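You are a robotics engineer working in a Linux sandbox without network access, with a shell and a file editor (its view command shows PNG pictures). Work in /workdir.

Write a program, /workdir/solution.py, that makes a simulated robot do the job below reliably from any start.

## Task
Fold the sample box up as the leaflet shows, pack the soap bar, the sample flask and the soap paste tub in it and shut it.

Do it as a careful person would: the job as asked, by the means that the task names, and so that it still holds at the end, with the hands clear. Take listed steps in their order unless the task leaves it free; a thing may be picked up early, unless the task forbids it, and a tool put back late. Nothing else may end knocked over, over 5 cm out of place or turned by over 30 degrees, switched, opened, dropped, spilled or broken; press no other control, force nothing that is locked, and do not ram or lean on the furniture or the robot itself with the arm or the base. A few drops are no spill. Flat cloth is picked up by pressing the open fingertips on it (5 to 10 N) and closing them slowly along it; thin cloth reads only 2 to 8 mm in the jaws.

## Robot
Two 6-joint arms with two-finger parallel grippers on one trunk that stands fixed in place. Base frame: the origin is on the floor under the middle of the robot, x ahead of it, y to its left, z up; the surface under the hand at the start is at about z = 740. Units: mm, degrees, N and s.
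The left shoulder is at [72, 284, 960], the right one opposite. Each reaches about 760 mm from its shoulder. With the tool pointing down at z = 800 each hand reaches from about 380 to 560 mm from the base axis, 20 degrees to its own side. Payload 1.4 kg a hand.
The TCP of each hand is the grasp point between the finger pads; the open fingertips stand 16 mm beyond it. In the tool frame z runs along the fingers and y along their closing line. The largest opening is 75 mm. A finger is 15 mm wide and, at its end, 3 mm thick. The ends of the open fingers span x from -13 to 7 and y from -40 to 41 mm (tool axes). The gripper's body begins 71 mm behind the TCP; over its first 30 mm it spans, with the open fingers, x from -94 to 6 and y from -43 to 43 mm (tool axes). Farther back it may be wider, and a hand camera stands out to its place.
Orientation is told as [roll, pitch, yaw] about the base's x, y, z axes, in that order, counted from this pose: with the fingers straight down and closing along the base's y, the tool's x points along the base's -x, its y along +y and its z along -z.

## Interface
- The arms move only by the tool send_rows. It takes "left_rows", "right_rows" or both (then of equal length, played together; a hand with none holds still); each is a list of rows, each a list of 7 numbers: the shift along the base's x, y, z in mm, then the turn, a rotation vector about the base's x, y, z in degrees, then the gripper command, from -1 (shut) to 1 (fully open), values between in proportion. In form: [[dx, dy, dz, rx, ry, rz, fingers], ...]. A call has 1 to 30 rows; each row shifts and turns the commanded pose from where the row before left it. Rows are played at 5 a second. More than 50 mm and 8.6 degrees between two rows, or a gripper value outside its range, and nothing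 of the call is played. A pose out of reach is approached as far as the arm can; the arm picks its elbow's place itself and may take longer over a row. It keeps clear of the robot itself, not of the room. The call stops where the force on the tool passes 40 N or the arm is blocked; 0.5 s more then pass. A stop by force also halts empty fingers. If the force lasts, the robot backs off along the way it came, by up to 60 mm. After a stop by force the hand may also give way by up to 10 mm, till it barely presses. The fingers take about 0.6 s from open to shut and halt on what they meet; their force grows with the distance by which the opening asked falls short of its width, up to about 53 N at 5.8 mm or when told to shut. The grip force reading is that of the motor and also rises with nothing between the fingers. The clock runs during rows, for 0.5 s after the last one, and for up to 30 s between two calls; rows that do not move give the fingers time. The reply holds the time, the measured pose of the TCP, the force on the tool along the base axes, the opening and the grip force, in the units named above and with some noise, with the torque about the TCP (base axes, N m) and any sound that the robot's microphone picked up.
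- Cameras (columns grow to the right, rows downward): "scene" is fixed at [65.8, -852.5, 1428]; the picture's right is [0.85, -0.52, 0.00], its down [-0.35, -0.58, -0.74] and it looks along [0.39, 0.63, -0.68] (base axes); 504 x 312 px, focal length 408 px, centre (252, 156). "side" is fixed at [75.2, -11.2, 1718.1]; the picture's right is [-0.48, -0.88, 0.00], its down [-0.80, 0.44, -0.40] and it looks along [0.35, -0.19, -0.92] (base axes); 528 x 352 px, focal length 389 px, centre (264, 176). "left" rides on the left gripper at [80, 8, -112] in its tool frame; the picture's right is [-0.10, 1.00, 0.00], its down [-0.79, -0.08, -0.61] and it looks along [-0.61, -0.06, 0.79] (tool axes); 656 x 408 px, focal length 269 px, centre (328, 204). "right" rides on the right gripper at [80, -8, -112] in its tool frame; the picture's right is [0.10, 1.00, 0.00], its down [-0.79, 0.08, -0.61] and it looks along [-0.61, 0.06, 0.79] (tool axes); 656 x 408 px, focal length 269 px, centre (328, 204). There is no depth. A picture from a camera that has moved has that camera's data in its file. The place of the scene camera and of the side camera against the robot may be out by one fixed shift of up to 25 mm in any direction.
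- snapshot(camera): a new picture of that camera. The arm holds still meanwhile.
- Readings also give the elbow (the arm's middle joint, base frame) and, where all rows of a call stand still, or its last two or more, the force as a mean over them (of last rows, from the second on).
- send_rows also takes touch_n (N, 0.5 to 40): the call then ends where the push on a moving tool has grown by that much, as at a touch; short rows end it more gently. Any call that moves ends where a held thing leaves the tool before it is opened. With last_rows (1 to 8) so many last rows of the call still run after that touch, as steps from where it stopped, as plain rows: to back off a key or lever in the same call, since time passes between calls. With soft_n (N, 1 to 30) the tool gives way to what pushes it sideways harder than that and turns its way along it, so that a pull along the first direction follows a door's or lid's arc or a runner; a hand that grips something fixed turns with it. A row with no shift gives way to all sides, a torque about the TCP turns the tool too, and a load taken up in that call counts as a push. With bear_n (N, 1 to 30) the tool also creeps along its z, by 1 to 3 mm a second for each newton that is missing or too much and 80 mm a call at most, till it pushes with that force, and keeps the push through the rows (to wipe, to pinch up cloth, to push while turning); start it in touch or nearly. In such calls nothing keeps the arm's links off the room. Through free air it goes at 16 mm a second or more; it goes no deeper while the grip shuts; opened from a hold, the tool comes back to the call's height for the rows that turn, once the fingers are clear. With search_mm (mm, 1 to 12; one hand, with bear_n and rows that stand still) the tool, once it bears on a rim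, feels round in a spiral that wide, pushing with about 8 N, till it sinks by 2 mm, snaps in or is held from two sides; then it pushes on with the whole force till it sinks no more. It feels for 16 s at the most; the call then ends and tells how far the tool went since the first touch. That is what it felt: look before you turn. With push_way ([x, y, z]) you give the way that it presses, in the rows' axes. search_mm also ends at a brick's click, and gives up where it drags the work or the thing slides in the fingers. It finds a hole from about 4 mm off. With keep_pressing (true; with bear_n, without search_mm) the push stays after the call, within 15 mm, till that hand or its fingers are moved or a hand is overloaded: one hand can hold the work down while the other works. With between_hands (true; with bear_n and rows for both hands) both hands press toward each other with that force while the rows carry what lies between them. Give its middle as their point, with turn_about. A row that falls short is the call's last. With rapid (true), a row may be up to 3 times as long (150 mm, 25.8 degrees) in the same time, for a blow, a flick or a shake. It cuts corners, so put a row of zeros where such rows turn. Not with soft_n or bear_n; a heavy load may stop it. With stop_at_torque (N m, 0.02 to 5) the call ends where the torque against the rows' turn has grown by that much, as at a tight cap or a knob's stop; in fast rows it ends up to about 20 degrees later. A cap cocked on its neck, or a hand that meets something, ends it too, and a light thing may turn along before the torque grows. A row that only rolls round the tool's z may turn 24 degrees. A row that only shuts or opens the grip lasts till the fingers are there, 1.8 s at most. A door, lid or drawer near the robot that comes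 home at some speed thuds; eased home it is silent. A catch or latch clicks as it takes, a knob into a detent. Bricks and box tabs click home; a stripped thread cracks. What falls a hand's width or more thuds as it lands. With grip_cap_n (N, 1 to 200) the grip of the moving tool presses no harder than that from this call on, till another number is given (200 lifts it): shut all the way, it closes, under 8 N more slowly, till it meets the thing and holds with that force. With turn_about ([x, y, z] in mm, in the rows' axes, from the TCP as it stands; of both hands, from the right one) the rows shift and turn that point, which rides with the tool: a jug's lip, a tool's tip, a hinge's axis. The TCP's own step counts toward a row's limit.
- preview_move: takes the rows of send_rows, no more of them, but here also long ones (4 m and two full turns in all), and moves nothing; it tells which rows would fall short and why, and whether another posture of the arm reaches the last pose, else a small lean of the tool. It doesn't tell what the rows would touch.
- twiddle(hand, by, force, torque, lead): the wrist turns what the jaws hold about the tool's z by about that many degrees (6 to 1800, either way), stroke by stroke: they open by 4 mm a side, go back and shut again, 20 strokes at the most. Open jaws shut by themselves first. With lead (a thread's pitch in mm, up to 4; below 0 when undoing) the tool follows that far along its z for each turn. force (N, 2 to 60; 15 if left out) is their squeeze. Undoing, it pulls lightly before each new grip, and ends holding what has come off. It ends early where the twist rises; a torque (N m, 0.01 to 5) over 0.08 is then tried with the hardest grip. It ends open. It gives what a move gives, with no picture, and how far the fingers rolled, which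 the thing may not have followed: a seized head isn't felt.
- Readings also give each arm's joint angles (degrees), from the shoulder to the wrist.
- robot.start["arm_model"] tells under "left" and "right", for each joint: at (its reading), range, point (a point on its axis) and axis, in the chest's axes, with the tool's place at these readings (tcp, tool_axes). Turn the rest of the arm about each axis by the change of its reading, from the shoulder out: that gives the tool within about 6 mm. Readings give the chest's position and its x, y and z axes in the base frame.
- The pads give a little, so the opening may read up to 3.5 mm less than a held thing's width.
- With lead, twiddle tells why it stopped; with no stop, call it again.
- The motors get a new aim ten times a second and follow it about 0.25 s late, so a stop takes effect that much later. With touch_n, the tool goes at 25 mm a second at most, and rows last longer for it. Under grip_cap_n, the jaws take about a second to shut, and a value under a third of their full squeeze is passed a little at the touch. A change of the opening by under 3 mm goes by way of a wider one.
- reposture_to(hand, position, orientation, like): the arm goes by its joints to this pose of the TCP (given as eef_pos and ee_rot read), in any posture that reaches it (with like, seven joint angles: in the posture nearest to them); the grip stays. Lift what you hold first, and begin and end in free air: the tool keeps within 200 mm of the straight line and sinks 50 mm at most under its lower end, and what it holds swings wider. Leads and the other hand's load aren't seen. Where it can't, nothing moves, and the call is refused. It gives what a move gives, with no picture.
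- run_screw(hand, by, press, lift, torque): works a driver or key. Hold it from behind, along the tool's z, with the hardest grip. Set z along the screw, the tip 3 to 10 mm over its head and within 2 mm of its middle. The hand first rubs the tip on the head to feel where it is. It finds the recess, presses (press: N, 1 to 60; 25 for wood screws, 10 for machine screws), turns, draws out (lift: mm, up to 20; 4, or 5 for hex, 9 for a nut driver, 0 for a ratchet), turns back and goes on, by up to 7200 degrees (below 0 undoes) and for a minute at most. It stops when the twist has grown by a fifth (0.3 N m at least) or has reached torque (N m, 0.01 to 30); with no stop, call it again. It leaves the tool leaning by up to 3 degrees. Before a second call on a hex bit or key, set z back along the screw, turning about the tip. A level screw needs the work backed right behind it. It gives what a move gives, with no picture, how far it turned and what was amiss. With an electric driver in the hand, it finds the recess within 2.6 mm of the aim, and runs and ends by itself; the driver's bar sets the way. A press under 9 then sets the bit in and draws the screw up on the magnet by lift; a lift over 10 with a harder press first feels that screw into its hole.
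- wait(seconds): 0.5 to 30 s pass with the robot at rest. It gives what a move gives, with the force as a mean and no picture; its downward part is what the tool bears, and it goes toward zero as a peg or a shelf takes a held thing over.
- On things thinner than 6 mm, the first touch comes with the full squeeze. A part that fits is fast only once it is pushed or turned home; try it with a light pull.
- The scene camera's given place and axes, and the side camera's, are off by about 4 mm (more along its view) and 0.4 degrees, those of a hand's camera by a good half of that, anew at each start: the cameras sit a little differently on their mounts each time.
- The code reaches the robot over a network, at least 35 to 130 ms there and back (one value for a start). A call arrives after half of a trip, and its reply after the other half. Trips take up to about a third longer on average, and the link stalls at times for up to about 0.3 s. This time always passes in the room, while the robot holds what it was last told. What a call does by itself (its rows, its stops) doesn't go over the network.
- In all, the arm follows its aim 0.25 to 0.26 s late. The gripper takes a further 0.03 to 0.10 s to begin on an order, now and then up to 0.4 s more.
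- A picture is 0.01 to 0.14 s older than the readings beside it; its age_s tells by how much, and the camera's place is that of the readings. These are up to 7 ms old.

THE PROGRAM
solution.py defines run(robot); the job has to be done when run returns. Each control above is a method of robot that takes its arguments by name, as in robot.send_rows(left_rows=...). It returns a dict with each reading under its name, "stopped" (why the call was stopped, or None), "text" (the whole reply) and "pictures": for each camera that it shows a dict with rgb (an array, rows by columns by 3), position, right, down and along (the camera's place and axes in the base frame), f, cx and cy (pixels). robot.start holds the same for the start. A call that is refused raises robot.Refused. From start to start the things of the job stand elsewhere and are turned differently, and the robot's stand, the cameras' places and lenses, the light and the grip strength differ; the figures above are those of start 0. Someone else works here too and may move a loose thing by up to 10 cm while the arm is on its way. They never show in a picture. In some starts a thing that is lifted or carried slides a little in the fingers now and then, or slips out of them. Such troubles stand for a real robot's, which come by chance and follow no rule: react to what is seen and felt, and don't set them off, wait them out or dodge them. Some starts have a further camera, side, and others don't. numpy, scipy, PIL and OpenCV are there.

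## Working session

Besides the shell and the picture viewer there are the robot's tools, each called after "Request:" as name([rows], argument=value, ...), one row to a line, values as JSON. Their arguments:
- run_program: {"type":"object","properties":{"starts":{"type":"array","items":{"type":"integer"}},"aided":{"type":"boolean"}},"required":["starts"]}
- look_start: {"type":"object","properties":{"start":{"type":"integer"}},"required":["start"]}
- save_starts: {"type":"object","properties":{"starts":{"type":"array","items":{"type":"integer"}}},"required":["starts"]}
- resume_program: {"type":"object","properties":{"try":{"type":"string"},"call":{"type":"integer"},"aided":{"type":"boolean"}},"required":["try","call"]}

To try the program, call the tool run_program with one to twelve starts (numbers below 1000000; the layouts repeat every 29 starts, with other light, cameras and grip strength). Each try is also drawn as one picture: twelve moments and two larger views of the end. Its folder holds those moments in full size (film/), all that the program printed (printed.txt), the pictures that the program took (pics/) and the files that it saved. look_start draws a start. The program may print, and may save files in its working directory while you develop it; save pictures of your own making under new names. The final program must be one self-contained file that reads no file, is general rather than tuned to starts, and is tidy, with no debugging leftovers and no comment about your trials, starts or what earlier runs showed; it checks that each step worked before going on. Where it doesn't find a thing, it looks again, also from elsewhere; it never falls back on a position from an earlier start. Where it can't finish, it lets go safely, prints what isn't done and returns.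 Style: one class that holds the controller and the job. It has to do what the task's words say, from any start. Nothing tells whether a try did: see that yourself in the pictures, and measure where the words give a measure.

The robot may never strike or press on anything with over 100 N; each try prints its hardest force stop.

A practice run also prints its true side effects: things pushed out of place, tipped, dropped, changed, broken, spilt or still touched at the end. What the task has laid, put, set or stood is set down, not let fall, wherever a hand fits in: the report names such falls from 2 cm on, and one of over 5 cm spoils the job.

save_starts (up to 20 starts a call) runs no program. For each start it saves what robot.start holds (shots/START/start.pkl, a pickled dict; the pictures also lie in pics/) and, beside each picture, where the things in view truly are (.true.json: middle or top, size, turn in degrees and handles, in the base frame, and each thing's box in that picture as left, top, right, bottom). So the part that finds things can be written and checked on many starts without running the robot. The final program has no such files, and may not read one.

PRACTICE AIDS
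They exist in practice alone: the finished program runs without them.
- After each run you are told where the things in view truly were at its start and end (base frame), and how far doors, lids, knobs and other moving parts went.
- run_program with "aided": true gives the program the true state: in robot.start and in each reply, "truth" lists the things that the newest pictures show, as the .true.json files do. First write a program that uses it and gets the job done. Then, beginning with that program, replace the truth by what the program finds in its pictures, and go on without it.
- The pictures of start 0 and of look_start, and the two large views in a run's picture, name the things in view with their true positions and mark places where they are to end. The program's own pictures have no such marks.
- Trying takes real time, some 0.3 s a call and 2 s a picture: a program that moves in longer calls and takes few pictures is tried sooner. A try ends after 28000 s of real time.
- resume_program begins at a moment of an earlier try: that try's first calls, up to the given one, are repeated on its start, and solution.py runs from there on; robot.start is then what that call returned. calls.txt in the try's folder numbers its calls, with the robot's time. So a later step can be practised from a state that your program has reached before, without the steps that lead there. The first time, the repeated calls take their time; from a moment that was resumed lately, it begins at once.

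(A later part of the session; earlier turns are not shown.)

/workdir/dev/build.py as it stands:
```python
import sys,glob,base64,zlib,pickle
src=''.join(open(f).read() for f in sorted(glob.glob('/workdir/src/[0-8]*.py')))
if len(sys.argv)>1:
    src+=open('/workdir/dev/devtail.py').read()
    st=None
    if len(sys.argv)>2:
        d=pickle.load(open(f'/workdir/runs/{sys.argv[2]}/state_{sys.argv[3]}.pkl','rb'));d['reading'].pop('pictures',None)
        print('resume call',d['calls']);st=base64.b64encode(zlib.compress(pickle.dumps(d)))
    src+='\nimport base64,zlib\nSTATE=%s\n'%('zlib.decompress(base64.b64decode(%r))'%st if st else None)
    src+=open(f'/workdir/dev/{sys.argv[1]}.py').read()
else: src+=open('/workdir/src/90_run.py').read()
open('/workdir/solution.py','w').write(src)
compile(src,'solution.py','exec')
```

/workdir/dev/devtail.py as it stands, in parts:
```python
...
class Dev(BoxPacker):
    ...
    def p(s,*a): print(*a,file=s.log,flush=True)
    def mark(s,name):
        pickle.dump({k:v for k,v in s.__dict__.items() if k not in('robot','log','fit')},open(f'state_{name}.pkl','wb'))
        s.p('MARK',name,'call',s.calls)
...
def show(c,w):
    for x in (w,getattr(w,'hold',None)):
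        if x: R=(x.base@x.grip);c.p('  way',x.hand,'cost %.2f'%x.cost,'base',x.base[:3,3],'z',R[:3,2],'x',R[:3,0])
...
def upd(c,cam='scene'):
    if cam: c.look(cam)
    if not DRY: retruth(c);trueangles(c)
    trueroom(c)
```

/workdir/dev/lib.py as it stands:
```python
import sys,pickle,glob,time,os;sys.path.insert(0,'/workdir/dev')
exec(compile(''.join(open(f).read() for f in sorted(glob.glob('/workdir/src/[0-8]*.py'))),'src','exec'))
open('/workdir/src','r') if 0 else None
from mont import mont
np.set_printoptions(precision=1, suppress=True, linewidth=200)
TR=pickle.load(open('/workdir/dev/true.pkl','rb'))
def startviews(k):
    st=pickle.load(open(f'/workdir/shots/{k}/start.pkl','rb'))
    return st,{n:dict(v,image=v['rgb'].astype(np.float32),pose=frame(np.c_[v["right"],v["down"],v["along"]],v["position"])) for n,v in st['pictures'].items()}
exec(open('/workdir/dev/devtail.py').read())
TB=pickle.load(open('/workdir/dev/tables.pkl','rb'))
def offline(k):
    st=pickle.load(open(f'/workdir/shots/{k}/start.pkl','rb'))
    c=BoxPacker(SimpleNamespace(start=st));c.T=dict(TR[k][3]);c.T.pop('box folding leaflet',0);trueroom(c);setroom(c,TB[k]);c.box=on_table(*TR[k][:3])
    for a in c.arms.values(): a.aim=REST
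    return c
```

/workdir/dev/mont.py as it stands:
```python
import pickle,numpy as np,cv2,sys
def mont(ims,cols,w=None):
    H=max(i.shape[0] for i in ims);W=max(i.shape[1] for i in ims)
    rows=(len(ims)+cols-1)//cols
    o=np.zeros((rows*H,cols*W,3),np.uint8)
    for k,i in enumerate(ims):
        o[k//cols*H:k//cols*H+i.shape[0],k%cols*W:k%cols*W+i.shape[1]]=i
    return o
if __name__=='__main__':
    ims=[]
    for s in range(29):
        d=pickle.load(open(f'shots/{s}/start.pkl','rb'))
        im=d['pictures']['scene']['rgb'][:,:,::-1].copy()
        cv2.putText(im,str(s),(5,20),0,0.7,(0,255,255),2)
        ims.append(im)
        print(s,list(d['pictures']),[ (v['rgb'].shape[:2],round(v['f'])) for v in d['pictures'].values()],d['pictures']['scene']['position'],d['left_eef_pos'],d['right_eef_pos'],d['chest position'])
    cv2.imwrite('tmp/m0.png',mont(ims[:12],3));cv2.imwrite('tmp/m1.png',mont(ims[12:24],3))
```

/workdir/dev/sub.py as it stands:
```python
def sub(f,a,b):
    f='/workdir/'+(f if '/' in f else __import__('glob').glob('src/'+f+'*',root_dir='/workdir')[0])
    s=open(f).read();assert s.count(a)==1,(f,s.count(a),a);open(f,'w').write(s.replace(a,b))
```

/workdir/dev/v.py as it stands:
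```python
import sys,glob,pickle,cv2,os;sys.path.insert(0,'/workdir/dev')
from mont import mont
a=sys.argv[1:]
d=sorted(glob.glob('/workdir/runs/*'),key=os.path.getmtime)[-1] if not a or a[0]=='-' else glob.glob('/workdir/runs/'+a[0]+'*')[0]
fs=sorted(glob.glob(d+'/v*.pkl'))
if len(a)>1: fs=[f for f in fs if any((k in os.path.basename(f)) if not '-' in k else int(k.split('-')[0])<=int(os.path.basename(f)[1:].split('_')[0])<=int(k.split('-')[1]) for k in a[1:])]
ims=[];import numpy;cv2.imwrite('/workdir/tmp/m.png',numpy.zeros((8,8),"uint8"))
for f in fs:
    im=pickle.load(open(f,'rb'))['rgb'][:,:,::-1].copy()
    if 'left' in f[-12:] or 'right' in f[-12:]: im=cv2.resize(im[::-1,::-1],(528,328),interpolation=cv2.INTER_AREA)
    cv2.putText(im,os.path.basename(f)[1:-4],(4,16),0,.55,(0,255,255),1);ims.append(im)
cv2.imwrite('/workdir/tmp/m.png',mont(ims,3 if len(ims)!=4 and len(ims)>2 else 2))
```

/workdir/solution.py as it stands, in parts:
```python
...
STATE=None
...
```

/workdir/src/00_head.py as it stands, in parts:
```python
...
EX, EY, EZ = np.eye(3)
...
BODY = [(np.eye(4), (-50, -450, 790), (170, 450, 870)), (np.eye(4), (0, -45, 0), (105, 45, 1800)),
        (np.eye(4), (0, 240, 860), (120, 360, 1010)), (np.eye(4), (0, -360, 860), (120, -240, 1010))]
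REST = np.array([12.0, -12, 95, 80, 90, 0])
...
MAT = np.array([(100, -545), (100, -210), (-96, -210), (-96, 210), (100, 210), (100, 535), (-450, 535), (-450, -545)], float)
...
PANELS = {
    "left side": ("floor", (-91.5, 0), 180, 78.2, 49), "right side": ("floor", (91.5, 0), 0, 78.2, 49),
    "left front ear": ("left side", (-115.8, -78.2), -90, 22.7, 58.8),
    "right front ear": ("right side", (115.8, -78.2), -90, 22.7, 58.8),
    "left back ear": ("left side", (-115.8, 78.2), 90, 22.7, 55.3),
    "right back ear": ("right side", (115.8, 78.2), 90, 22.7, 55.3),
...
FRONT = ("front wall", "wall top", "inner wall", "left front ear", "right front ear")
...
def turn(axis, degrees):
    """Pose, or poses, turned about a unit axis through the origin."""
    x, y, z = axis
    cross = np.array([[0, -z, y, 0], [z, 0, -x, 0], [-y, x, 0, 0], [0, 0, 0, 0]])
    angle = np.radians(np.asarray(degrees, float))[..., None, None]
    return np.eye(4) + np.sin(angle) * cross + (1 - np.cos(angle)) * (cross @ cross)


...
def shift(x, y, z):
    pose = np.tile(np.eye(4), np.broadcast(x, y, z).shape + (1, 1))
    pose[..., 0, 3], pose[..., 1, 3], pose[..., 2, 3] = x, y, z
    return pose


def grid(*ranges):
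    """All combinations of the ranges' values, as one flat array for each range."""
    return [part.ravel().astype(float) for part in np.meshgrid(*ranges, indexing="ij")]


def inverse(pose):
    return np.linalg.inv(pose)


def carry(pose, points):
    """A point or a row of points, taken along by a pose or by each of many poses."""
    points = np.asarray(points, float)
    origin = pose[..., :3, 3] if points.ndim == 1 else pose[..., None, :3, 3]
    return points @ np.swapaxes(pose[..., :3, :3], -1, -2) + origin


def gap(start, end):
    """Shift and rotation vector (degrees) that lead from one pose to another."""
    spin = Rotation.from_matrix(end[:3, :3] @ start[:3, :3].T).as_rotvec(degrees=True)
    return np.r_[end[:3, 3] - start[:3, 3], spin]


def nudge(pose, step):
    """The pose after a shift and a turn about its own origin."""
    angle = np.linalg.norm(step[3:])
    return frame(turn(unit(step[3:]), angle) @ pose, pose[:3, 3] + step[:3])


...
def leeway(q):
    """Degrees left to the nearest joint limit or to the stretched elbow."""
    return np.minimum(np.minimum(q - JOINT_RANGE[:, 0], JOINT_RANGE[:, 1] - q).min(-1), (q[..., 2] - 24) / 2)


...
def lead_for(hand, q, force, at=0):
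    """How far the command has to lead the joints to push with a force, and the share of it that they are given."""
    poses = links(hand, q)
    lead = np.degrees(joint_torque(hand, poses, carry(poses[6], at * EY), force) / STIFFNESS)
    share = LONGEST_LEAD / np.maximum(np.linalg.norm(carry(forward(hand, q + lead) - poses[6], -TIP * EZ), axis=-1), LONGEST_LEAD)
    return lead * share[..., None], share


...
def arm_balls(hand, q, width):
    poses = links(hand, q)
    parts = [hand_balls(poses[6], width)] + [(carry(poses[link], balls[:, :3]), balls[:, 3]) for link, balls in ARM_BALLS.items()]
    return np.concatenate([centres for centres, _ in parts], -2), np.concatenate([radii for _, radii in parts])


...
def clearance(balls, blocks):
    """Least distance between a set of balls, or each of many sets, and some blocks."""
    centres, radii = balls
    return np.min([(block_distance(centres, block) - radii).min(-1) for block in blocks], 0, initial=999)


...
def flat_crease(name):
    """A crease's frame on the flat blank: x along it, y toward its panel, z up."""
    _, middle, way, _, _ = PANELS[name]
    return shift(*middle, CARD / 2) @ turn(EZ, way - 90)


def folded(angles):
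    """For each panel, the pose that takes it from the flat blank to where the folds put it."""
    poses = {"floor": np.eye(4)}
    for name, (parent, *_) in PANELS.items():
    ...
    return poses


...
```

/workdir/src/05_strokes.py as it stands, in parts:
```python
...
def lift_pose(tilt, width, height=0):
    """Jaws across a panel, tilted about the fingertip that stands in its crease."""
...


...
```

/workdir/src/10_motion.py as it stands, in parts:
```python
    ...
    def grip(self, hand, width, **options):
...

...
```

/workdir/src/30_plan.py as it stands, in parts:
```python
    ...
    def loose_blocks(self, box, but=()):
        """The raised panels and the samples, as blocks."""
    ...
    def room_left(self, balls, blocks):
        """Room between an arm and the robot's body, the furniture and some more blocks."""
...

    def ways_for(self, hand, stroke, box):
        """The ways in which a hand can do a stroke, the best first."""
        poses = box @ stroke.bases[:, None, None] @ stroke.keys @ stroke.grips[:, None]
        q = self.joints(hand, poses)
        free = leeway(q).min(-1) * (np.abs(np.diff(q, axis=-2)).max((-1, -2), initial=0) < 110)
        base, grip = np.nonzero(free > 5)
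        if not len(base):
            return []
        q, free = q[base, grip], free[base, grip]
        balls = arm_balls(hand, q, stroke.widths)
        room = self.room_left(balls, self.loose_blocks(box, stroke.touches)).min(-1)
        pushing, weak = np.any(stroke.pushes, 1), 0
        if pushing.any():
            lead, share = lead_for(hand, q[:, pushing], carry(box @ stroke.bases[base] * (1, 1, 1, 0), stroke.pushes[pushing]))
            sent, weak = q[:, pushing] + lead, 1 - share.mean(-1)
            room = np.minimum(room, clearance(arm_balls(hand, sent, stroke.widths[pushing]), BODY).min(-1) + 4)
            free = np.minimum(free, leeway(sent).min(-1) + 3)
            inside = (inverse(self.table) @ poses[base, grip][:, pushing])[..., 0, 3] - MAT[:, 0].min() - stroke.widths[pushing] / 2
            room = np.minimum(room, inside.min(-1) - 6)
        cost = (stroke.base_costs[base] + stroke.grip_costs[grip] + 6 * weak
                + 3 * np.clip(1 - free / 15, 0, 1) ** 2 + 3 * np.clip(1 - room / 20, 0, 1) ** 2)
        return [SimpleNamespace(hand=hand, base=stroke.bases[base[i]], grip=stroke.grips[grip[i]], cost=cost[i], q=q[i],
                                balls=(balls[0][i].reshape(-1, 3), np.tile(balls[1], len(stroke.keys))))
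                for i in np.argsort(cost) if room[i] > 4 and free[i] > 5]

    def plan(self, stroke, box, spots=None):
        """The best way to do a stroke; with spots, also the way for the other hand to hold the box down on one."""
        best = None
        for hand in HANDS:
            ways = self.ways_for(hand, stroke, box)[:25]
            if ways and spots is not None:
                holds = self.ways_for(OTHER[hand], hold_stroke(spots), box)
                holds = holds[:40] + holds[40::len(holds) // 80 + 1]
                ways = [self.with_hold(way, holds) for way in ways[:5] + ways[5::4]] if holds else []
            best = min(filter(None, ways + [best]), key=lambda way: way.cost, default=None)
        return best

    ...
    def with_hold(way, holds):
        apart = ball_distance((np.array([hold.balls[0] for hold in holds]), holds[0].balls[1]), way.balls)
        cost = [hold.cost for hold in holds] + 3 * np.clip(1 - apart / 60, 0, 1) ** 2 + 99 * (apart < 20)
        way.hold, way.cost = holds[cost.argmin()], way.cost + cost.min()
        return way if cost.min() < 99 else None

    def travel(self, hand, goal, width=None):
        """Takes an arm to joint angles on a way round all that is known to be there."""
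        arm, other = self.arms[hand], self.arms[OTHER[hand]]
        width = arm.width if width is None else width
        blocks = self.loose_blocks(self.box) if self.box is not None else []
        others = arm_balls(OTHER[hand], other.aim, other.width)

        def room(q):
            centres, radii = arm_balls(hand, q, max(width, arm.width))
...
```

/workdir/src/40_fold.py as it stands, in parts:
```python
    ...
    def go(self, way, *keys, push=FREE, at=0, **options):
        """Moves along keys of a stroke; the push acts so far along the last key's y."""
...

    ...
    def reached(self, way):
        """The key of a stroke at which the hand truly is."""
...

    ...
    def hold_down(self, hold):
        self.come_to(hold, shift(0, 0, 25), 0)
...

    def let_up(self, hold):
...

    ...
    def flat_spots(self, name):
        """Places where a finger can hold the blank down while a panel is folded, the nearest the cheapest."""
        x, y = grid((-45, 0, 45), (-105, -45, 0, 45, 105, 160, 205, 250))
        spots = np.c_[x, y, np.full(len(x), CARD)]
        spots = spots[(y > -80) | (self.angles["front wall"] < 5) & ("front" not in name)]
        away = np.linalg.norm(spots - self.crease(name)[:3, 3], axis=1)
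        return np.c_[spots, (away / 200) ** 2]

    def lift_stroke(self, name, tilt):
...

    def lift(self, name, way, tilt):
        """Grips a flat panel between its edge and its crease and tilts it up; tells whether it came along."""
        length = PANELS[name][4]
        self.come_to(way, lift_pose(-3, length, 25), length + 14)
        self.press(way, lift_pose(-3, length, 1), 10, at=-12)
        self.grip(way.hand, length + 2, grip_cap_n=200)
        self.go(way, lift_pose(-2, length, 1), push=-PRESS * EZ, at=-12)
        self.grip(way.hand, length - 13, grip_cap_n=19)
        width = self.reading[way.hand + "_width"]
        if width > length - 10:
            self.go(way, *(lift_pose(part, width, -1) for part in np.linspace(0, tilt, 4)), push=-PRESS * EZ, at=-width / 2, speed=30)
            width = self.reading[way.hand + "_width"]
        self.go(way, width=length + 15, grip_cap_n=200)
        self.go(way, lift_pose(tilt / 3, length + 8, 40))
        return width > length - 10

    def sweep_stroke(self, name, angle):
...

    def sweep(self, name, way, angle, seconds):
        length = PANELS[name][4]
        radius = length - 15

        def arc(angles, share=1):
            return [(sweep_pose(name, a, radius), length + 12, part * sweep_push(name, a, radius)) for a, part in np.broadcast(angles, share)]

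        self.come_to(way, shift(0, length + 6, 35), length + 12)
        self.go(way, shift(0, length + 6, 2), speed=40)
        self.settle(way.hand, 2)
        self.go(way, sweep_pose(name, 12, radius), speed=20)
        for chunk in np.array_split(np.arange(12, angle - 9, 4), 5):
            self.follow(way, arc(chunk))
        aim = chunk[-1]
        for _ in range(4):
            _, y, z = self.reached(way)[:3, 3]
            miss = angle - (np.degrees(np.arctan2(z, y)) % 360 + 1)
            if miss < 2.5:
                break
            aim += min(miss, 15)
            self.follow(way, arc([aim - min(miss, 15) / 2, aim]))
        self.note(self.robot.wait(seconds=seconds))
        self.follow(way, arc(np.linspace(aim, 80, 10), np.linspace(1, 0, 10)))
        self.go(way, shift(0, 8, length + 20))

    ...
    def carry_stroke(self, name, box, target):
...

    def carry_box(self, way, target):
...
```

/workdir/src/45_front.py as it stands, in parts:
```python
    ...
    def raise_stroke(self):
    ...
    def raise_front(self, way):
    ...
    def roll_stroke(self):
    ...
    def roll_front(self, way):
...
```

```bash
cd /workdir && python3 - <<'E'
exec(open('dev/sub.py').read())
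s=open('src/30_plan.py').read()
a=s.index("        q, free = q[base, grip]");b=s.index("    def plan(")
s=s[:a]+'''        q, poses = q[base, grip], poses[base, grip]
        pushing = np.any(stroke.pushes, 1)
        lead, share = lead_for(hand, q[:, pushing], carry(box @ stroke.bases[base] * (1, 1, 1, 0), stroke.pushes[pushing]))
        every = np.concatenate([q, q[:, pushing] + lead], 1)
        free = np.minimum(free[base, grip], leeway(every).min(-1) + 3)
        centres, radii = arm_balls(hand, every, np.r_[stroke.widths, stroke.widths[pushing]])
        inside = (inverse(self.table) @ poses)[..., 0, 3] - MAT[:, 0].min() - stroke.widths / 2 - 6
        room = np.min([self.room_left((centres[:, :len(pushing)], radii), self.loose_blocks(box, stroke.touches)).min(-1),
                       clearance((centres, radii), BODY).min(-1) + 4,
                       inside.min(-1, where=stroke.pushes[:, 2] < -9, initial=99)], 0)
        cost = (stroke.base_costs[base] + stroke.grip_costs[grip] + 4 * (1 - share).sum(-1)
                + 3 * np.clip(1 - free / 15, 0, 1) ** 2 + 3 * np.clip(1 - room / 20, 0, 1) ** 2)
        return [SimpleNamespace(hand=hand, base=stroke.bases[base[i]], grip=stroke.grips[grip[i]], cost=cost[i], q=q[i],
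                                balls=(centres[i].reshape(-1, 3), np.tile(radii, every.shape[1])))
                for i in np.argsort(cost) if room[i] > 4 and free[i] > 5]

'''+s[b:]
s=s.replace("3 * np.clip(1 - apart / 60, 0, 1) ** 2 + 99 * (apart < 20)","5 * np.clip(1 - apart / 70, 0, 1) ** 2 + 99 * (apart < 30)")
open('src/30_plan.py','w').write(s)
sub('40',"""        self.go(way, width=length + 15, grip_cap_n=200)
        self.go(way, lift_pose(tilt / 3, length + 8, 40))
""","""            self.go(way, lift_pose(tilt / 2, width, 1), push=-5 * EZ, at=-width / 2)
        self.go(way, self.reached(way))
        self.go(way, shift(0, 0, 10) @ self.reached(way), width=length + 12, grip_cap_n=200)
        self.go(way, shift(0, 0, 30) @ self.reached(way))
""")
sub('40',"grid((-45, 0, 45), (-105, -45, 0, 45,","grid((-55, 0, 55), (-105, -45, 0, 45,")
E
python3 dev/build.py f6 035_start18 ears; python3 dev/dry.py 18; grep -E "way|= |=no|MARK" tmp/dry/log.txt | cut -c1-150 | tail -6
```

```text
resume call 324
Traceback (most recent call last):
  File "/workdir/dev/dry.py", line 24, in <module>
    try: G['run'](R());print('dry ok %.0fs'%(time.time()-t))
         ~~~~~~~~^^^^^
  File "/workdir/solution.py", line 1162, in run
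    c.hold_down(w.hold);c.raise_front(w);upd(c,w.hand);c.travel(w.hand,REST);c.let_up(w.hold);upd(c)
                ^^^^^^
AttributeError: 'NoneType' object has no attribute 'hold'

  way left cost 2.15 base [  -0.  -137.4    1.5] z [ 0.2 -0.  -1. ] x [-1.  -0.  -0.2]
  way left cost 2.15 base [  -0.  -137.4    1.5] z [ 0.2 -0.  -1. ] x [-1.  -0.  -0.2]
  way left cost 2.15 base [  -0.  -137.4    1.5] z [ 0.2 -0.  -1. ] x [-1.  -0.  -0.2]
```

```bash
cd /workdir && python3 - <<'E'
exec(open('dev/sub.py').read())
sub('30',"    def travel(",'''    def card_points(self):
        """Points along the edges of all panels as they now stand, in the box."""
        poses = folded(self.angles)
        x, y = grid((-1, -0.5, 0, 0.5, 1), (0.5, 1))
        return np.concatenate([carry(poses[name] @ flat_crease(name), np.c_[x * half, y * width, 0 * x])
                               for name, (_, _, _, half, width) in PANELS.items()])

    def box_room(self, boxes):
        """Room between the box at each of some poses and the things round it, or the table's edge."""
        points = self.card_points()
        blocks = BODY[1:2] + self.room + self.loose_blocks(self.box, PANELS)
        support = carry(inverse(self.table) @ boxes, [(0, 0, 0), (0, 120, 0)])[..., 0] - MAT[:, 0].min() - (80, 40)
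        return np.minimum(clearance((carry(boxes, points), 0), blocks), support.min(-1))

    def box_places(self):
        """Poses to which the box can be slid, the nearest first."""
        x, y, yaw = grid(range(-365, -150, 25), range(-315, 250, 35), range(-60, 61, 12))
        boxes = self.table @ shift(x, y, 0) @ turn(EZ, yaw)
        boxes, room = boxes[self.box_room(boxes) > 4], self.box_room(self.box)
        steps = [gap(self.box, box) for box in boxes]
        for i in np.argsort([np.linalg.norm(step * (1, 1, 1, 2.5, 2.5, 2.5)) for step in steps]):
            if self.box_room(np.array([nudge(self.box, part * steps[i]) for part in (0.2, 0.4, 0.6, 0.8)])).min() > min(0, room - 2):
                yield boxes[i]

    def travel(''')
E
cat > dev/s5.py <<'E'
exec(open('/workdir/dev/lib.py').read())
from multiprocessing import Pool
def f(k):
    c=offline(k);c.angles.update({n:(78 if 'side' in n else 71 if 'ear' in n else 0) for n in PANELS})
    P=list(c.box_places());P=P[::len(P)//40+1];out=[]
    spots=c.flat_spots('front wall');t=time.time()
    for s,sp in ((c.raise_stroke(),spots[spots[:,1]<80]),(c.roll_stroke(),spots[spots[:,1]<80]),(c.roll_stroke(),spots),(c.roll_stroke(),None)):
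        W=[c.plan(s,b,sp) for b in P];ok=[(w.cost,i) for i,w in enumerate(W) if w]
        out.append('%2d/%d %s'%(len(ok),len(P),'%.1f %s %s'%(min(ok)[0],W[min(ok)[1]].hand[0],gap(np.eye(4),inverse(c.table)@P[min(ok)[1]])[[0,1,5]].round().astype(int)) if ok else ''))
    return '%d %d '%(k,TB[k][2])+' | '.join(out)+' %.0fs'%(time.time()-t)
with Pool(2) as p:
    for l in p.imap(f,[18,0,3,4,8,19,28,6,20,2,26,27]): print(l)
E
OMP_NUM_THREADS=1 python3 dev/s5.py
```

```text
18 44 21/37 2.7 r [-290    0  -12] | 28/37 1.3 r [-290    0  -12] | 32/37 1.4 r [-315  -35  -12] | 37/37 0.0 l [-290   35  -12] 29s
0 0 32/36 2.4 r [-290  175  -24] | 36/36 1.0 r [-290  175  -24] | 36/36 1.1 r [-240  -70    0] | 36/36 0.0 r [-315  -35    0] 23s
3 0 14/34 2.0 r [-365    0  -24] | 14/34 1.0 r [-365    0  -24] | 14/34 1.3 r [-365    0  -24] | 34/34 0.0 l [-315   35   12] 11s
4 0 38/39 2.0 r [-365   35  -12] | 38/39 1.0 r [-340 -105    0] | 39/39 1.0 r [-340 -105    0] | 39/39 0.0 r [-315  -35  -12] 23s
8 44  5/33 3.6 r [-240   35    0] |  8/33 2.4 r [-215  105    0] | 16/33 1.8 r [-315  -35  -12] | 29/33 0.0 l [-315    0    0] 19s
19 45 29/35 2.7 r [-365  -35  -24] | 25/35 1.5 r [-365  -35  -12] | 32/35 1.2 r [-365   70  -24] | 35/35 0.0 l [-290   35  -12] 25s
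28 45 14/35 2.8 r [-365  -70    0] | 16/35 2.8 l [-290  -35   24] | 20/35 1.9 r [-365  -35  -24] | 35/35 0.0 l [-290  -70   12] 15s
6 46 20/38 2.7 r [-315  -35  -12] | 25/38 1.4 r [-315  -70  -12] | 31/38 1.1 r [-340 -105  -24] | 38/38 0.0 r [-340 -105  -24] 29s
20 46 15/35 2.7 r [-365   70  -12] | 23/35 2.1 r [-365   70  -24] | 28/35 1.5 r [-365   70  -12] | 33/35 0.0 l [-340  -35   24] 20s
2 90  2/38 4.5 l [-315 -140   36] |  4/38 3.0 l [-340  -70   12] | 12/38 1.4 l [-315 -140   36] | 21/38 0.0 l [-315    0    0] 7s
26 90  1/36 5.8 l [-315  -35   12] |  4/36 3.0 l [-315  -70   24] | 13/36 3.0 l [-315  -70   24] | 23/36 0.0 l [-265  -35    0] 7s
27 90  3/38 3.4 l [-315  -70   48] | 10/38 2.7 l [-315  -70   48] | 16/38 1.3 l [-315  -70   48] | 28/38 0.0 l [-290  -35   24] 8s
```

```bash
cd /workdir && cat >> dev/devtail.py <<'E'
def mv(c,tg):
    w=min(filter(None,[c.plan(c.carry_stroke(n,c.box,tg),c.box) for n in ('left side','right side')]),key=lambda w:w.cost)
    c.carry_box(w,tg);upd(c,w.hand);c.p('=moved',gap(tg,c.box));c.travel(w.hand,REST);upd(c)
def ready(c,s,spots=None,limit=3):
    w=c.plan(s,c.box,spots)
    if not w or w.cost>limit+.5:
        for i,b in enumerate(c.box_places()):
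            w=c.plan(s,b,spots)
            if w and w.cost<limit+i/100: break
        c.p('=to',i,gap(np.eye(4),inverse(c.table)@b)[[0,1,5]]);mv(c,b);w=c.plan(s,c.box,spots)
    show(c,w)
    if spots is not None: c.hold_down(w.hold)
    return w
def done(c,w):
    upd(c,w.hand);c.travel(w.hand,REST)
    if hasattr(w,'hold'): c.let_up(w.hold)
    upd(c)
E
cat > dev/f6.py <<'E'
def run(robot):
    c=Dev(robot,STATE)
    n='inner wall'
    spots=[s for s in c.flat_spots('front wall') if s[1]<80]
    if c.angles['front wall']<10:
      mv(c,c.table@shift(-290,0,0)@turn(EZ,-12))
      for i in range(3):
        s=c.lift_stroke(n,45);s.bases,s.base_costs=s.bases[2:3],s.base_costs[2:3]
        w=ready(c,s);ok=c.lift(n,w,45);done(c,w)
        if ok: break
      c.mark('lifted')
      w=ready(c,c.raise_stroke(),spots);c.raise_front(w);done(c,w)
      c.mark('raised')
    w=ready(c,c.roll_stroke(),spots);c.roll_front(w);done(c,w)
    c.mark('front')
E
python3 dev/build.py f6 035_start18 ears; python3 dev/dry.py 18; grep -E "way|= |=to|MARK" tmp/dry/log.txt | cut -c1-150 | tail -6
```

```text
resume call 324
dry ok 8s
  way right cost 2.80 base [  0.  -81.5   1.4] z [ 0.3  0.4 -0.9] x [-0.9  0.1 -0.3]
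  way left cost 0.77 base [55.  45.   2.8] z [ 0.  0. -1.] x [-1.  0.  0.]
MARK raised call 419
  way right cost 2.53 base [  0.  -81.5   1.4] z [ 0.2  0.3 -1. ] x [-1.   0.  -0.2]
  way left cost 0.77 base [55.  45.   2.8] z [ 0.  0. -1.] x [-1.  0.  0.]
MARK front call 450
```

Request:
resume_program(try="035_start18", call=324, aided=true)

```text
start 18: the program ran to its end; ended at 836 s after 93 calls; force stops 0; side effects: none; picture: runs/042_start18/film.png
truly, at the start (base frame, mm): sample box middle [424.0, 93.0, 741.0], turned 34.0 degrees; soap bar middle [553.0, -139.0, 751.0], turned -49.0 degrees; sample box inside top [423.0, 94.0, 743.0], turned 34.0 degrees; sample flask middle [683.0, -185.0, 750.0], turned 19.0 degrees; soap paste tub middle [652.0, -53.0, 750.0], turned 60.0 degrees; sample box left back ear middle [269.0, 117.0, 741.0], turned to 0.0 degrees (shut 90.0, open 0.0); sample box back wall middle [365.0, 181.0, 741.0], turned to -0.0 degrees (shut 90.0, open 0.0); sample box left side middle [328.0, 29.0, 741.0], turned to 0.0 degrees (shut 90.0, open 0.0); sample box left lid wing middle [220.0, 209.0, 741.0], turned to 0.0 degrees (shut 90.0, open 0.0); sample box left front ear middle [388.0, -61.0, 741.0], turned to -0.0 degrees (shut 90.0, open 0.0); sample box lid middle [309.0, 265.0, 741.0], turned to 0.0 degrees (shut 90.0, open 0.0); sample box front wall middle [483.0, 5.0, 741.0], turned to -0.0 degrees (shut 90.0, open 0.0); sample box right back ear middle [462.0, 245.0, 741.0], turned to 0.0 degrees (shut 90.0, open 0.0); sample box right side middle [521.0, 157.0, 741.0], turned to 0.0 degrees (shut 90.0, open 0.0); sample box wall top middle [499.0, -19.0, 741.0], turned to -0.0 degrees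 (shut 90.0, open 0.0); sample box right lid wing middle [396.0, 327.0, 741.0], turned to 0.0 degrees (shut 90.0, open 0.0)
truly, at the end (base frame, mm): sample box middle [409.0, 89.0, 741.0], turned 45.0 degrees; soap bar middle [553.0, -139.0, 751.0], turned -49.0 degrees; sample box inside top [407.0, 91.0, 743.0], turned 45.0 degrees; sample flask middle [683.0, -185.0, 750.0], turned 19.0 degrees; soap paste tub middle [652.0, -53.0, 750.0], turned 60.0 degrees; sample box right back ear middle [398.0, 201.0, 770.0], turned to 70.8 degrees (shut 90.0, open 0.0); sample box lid middle [263.0, 237.0, 742.0], turned to -0.0 degrees (shut 90.0, open 0.0); sample box left back ear middle [297.0, 101.0, 771.0], turned to 71.3 degrees (shut 90.0, open 0.0); sample box right lid wing middle [337.0, 314.0, 742.0], turned to 0.3 degrees (shut 90.0, open 0.0); sample box back wall middle [334.0, 165.0, 742.0], turned to 0.0 degrees (shut 90.0, open 0.0); sample box lid flap middle [196.0, 306.0, 742.0], turned to 0.0 degrees (shut 90.0, open 0.0); sample box left lid wing middle [186.0, 165.0, 742.0], turned to 0.3 degrees (shut 90.0, open 0.0); sample box right side middle [477.0, 157.0, 766.0], turned to 79.2 degrees (shut 90.0, open 0.0); sample box left side middle [339.0, 21.0, 766.0], turned to 77.3 degrees (shut 90.0, open 0.0); box folding leaflet middle [586.0, 323.0, 873.0], turned -46.0 degrees; sample box inner wall middle [485.0, 11.0, 810.0], turned to 47.7 degrees (shut 90.0, open 0.0)
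truly, parts that move: sample box left back ear turns from 90 (shut) to 0 (open) degrees: 0 at the start, 0 to 71.6 on the way, 71.3 at the end; sample box back wall turns from 90 (shut) to 0 (open) degrees: -0 at the start, -0.5 to 0.8 on the way, 0 at the end; sample box left side turns from 90 (shut) to 0 (open) degrees: 0 at the start, 0 to 79.9 on the way, 77.3 at the end; sample box left lid wing turns from 90 (shut) to 0 (open) degrees: 0 at the start, 0 to 0.4 on the way, 0.3 at the end; sample box left front ear turns from 90 (shut) to 0 (open) degrees: -0 at the start, -0 to 114.5 on the way, 78.3 at the end; sample box lid turns from 90 (shut) to 0 (open) degrees: 0 at the start, -0.2 to 0.1 on the way, -0 at the end; sample box front wall turns from 90 (shut) to 0 (open) degrees: -0 at the start, -1.2 to 96 on the way, 53.4 at the end; sample box right back ear turns from 90 (shut) to 0 (open) degrees: 0 at the start, 0 to 71 on the way, 70.8 at the end
```

```bash
cd /workdir && dev/k | awk '$1>=340||/MARK/'; python3 dev/v.py - 385-999
```

```text
=moved [5. 2.9 0. 0. 0. -0.8]
341 696.7 L aim[0 -160 3] e[-2.1 -3.5 -0.9] F[1 -3 8] w59.3 g0
343 698.7 L aim[0 -160 3] e[-2.5 -1.7 -3.3] F[-1 0 12] w48.5 g6
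344 700.1 L aim[0 -160 3] e[-3.4 0.3 -6.6] F[0 -2 20] w48.5 g6 iw=2
345 705.7 L aim[0 -160 3] e[-3.3 -2. -6.2] F[-2 1 18] w42.7 g16 iw=3
346 709.0 L aim[0 -152 17] e[-8.5 4.1 -7.6] F[-2 5 24] w42.4 g16 iw=46 wt=3
347 710.6 L aim[0 -156 12] e[-2.9 -6. 0.6] F[0 3 5] w35.3 g0 Rfe=69 iw=16 wt=-2
348 stop stopped in row 1 (left hand): the held thing left the tool; the commanded p
350 713.0 L aim[-1 -163 13] e[0. 0. 0.] F[0 1 3] w32.2 g0 box(384 121 742 y32 t0) iw=11 wt=-3
351 714.3 L aim[-1 -163 23] e[-0.9 -1.1 0.1] F[1 -1 -3] w57.7 g0 Lbe=71 box(384 123 742 y33 t0) iw=15
MARK lifted call 355
=to 6 [-290. -35. 0.]
359 731.1 R aim[-86 -99 32] e[-0.5 -2.8 -1.9] F[5 1 -2] w2.4 g29 Ls=78 box(407 89 742 y43 t0)
360 732.1 R aim[-86 -99 32] e[-0.3 -1.5 -0.7] F[5 0 -2] w2.4 g29 Ls=77 box(405 91 742 y45 t0)
=moved [1.4 -3.3 0. 0. 0. 0.2]
368 745.5 L aim[55 0 3] e[-2.6 2. 0.3] F[2 0 7] w0.1 g38 box(405 91 741 y45 t0)
369 747.1 L aim[55 0 3] e[-2.6 3. -3.7] F[2 1 22] w0.1 g38
373 756.4 R aim[0 -145 29] e[1.8 1.3 1.6] F[5 -7 0] w58.5 g2 fw=2 iw=28 wt=4
374 758.4 R aim[0 -130 55] e[1.4 5.8 2.3] F[6 -5 -2] w58.5 g1 fw=12 iw=41 wt=11
375 760.4 R aim[0 -104 79] e[1.1 3.1 0.1] F[6 -6 0] w58.5 g2 fw=30 iw=44 wt=12
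376 762.3 R aim[0 -79 90] e[0.8 3.7 1.2] F[6 -5 2] w58.4 g1 Lfe=75 Ls=74 Rfe=74 Rs=73 fw=50
377 764.2 R aim[0 -53 94] e[-4.5 4.5 -6.2] F[6 -4 1] w58.4 g0 Lfe=86 Ls=72 Rfe=86 Rs=72 fw=80 iw=34 wt=8
378 766.0 R aim[0 -28 90] e[-4.8 -11.3 -6.9] F[4 -5 2] w58.4 g1 Lfe=91 Rfe=91 fw=89 iw=32 wt=7
380 774.7 R aim[0 -113 78] e[-2.1 -2.8 3.5] F[-5 2 0] w58.2 g0 Lfe=73 Rfe=73 box(404 91 741 y45 t0) fw=50 iw=22
MARK raised call 387
392 796.2 L aim[0 45 3] e[-4. 7.6 -5.6] F[-2 2 22] w0.1 g38
394 803.1 R aim[0 -98 90] e[3.2 7.4 -0.9] F[8 -2 0] w44.9 g0 Lfe=91 Ls=71 Rfe=91 fw=89 iw=28 wt=4
395 804.7 R aim[0 -82 85] e[1.5 11.7 -1.1] F[4 -2 2] w45.2 g0 Lfe=103 Rfe=103 fw=94 iw=38 wt=10
396 806.5 R aim[0 -74 76] e[1.1 11.2 -2.] F[-2 -2 6] w45.2 g0 Lfe=109 Ls=72 Rfe=109 fw=96 iw=49 wt=13
397 808.1 R aim[0 -69 66] e[1.1 6.3 5.] F[-1 -2 10] w45.2 g0 Lfe=111 Rfe=110 Rs=73 iw=54
398 809.7 R aim[0 -68 60] e[1. 3.1 8.2] F[-1 -1 11] w45.3 g0 Ls=73 Rfe=111 iw=58
399 811.1 R aim[0 -70 59] e[0.6 3.9 8.1] F[-1 3 10] w45.5 g1 Rs=74 fw=95 iw=60
400 813.3 R aim[0 -68 29] e[0.3 2.9 32.2] F[-1 1 22] w45.2 g0 Lfe=113 Ls=75 Rfe=113 Rs=75 box(406 91 741 y44 t0) fw=96 iw=65 wt=12
401 814.5 R aim[0 -68 17] e[0.6 6.1 42.] F[-5 -1 24] w45.1 g0 Lfe=114 Ls=76 Rfe=114 Rs=76 iw=68
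403 815.9 R aim[0 -65 17] e[0.9 4.1 40.9] F[-4 2 19] w34.8 g0 Ls=77 Rs=77 fw=95 iw=70
404 817.1 R aim[0 -70 17] e[1.8 13. 40.2] F[-8 1 19] w25.5 g0 Lfe=115 box(406 91 741 y45 t0) iw=73
405 818.3 R aim[0 -75 17] e[2.6 19.4 39.3] F[-7 4 18] w15.4 g3 Lfe=114 Ls=78 Rs=78 fw=94 iw=75
406 819.5 R aim[0 -78 17] e[3.3 21.2 38.9] F[-8 5 18] w8.0 g2 Ls=79 Rfe=113 Rs=79 iw=77
407 821.5 R aim[0 -78 17] e[4.6 21. 38.8] F[-8 3 18] w8.8 g0 Lfe=113 Rfe=112 fw=93 iw=79
408 look right Lfe=112
409 823.0 R aim[0 -78 17] e[5.3 19.5 39.2] F[-7 4 14] w29.7 g0 Lfe=96 Ls=80 Rfe=88 Rs=80 fw=82 iw=89
411 824.9 R aim[0 -78 80] e[1.1 -4. -4.6] F[0 0 -3] w30.1 g0 Lfe=81 Ls=78 Rfe=82 Rs=79 fw=61 iw=50 wt=2
413 828.9 R aim[-327 -160 314] e[-1.8 -0.4 3.3] F[1 0 3] w30.1 g0 Lfe=79 Ls=77 Rfe=80 fw=54 iw=48
414 830.5 L aim[-1 46 3] e[-0.1 -1.7 0.4] F[-1 3 5] w0.1 g38 Lfe=78 box(408 89 742 y45 t0) fw=53
MARK front call 417
```

```bash
cd /workdir
sed -i 's/np.array_split(np.arange(12, angle - 9, 4), 5)/np.array_split(np.arange(12, angle - 9, 4), 9)/' src/40_fold.py
cat > dev/f7.py <<'E'
def run(robot):
    c=Dev(robot,STATE)
    n='inner wall'
    spots=[s for s in c.flat_spots('front wall') if s[1]<80]
    s=c.sweep_stroke(n,170);s.bases,s.base_costs=shift(0,3,0)@s.bases[2:3],s.base_costs[2:3];s.touches=FRONT
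    w=ready(c,s,spots);c.sweep(n,w,165,10);done(c,w)
    c.mark('hooked')
E
python3 dev/build.py f7 042_start18 lifted; python3 dev/dry.py 18; grep -E "way|= |=to|MARK" tmp/dry/log.txt | cut -c1-150 | tail -6
```

```text
resume call 355
dry ok 1s
  way right cost 2.21 base [  -0.  -134.4    0.3] z [ 0.2  0.5 -0.9] x [-1.   0.1 -0.2]
  way left cost 0.65 base [ 0.  45.   2.8] z [-0.  -0.3 -0.9] x [-0.5  0.8 -0.3]
MARK hooked call 385
```

```bash
cd /workdir && ls && ls src dev && wc -l src/*.py
```

```text
dev
pics
runs
shots
solution.py
src
start0
tmp
dev:
a1.py
a2.py
a3.py
a4.py
a5.py
a6.py
a7.py
a8.py
a9.py
blk.py
build.py
devtail.py
dry.py
e1.py
e10.py
e11.py
e2.py
e3.py
e4.py
e5.py
e6.py
e7.py
e8.py
e9.py
f0.py
f1.py
f2.py
f3.py
f4.py
f5.py
f6.py
f7.py
fing.py
fing2.py
fit0.py
fr.py
g1.py
g2.py
g3.py
geo0.py
k
kin.py
kin0.py
l
lay.py
lib.py
lib0.py
mont.py
mv.py
old_stick.txt
s1.py
s2.py
s3.py
s4.py
s5.py
sub.py
tables.pkl
true.pkl
v.py
z.py

src:
00_head.py
03_vision.py
05_strokes.py
08_class.py
10_motion.py
20_calib.py
30_plan.py
40_fold.py
45_front.py
  268 src/00_head.py
   68 src/03_vision.py
   72 src/05_strokes.py
    3 src/08_class.py
  152 src/10_motion.py
  187 src/20_calib.py
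  117 src/30_plan.py
  156 src/40_fold.py
   42 src/45_front.py
 1065 total
```

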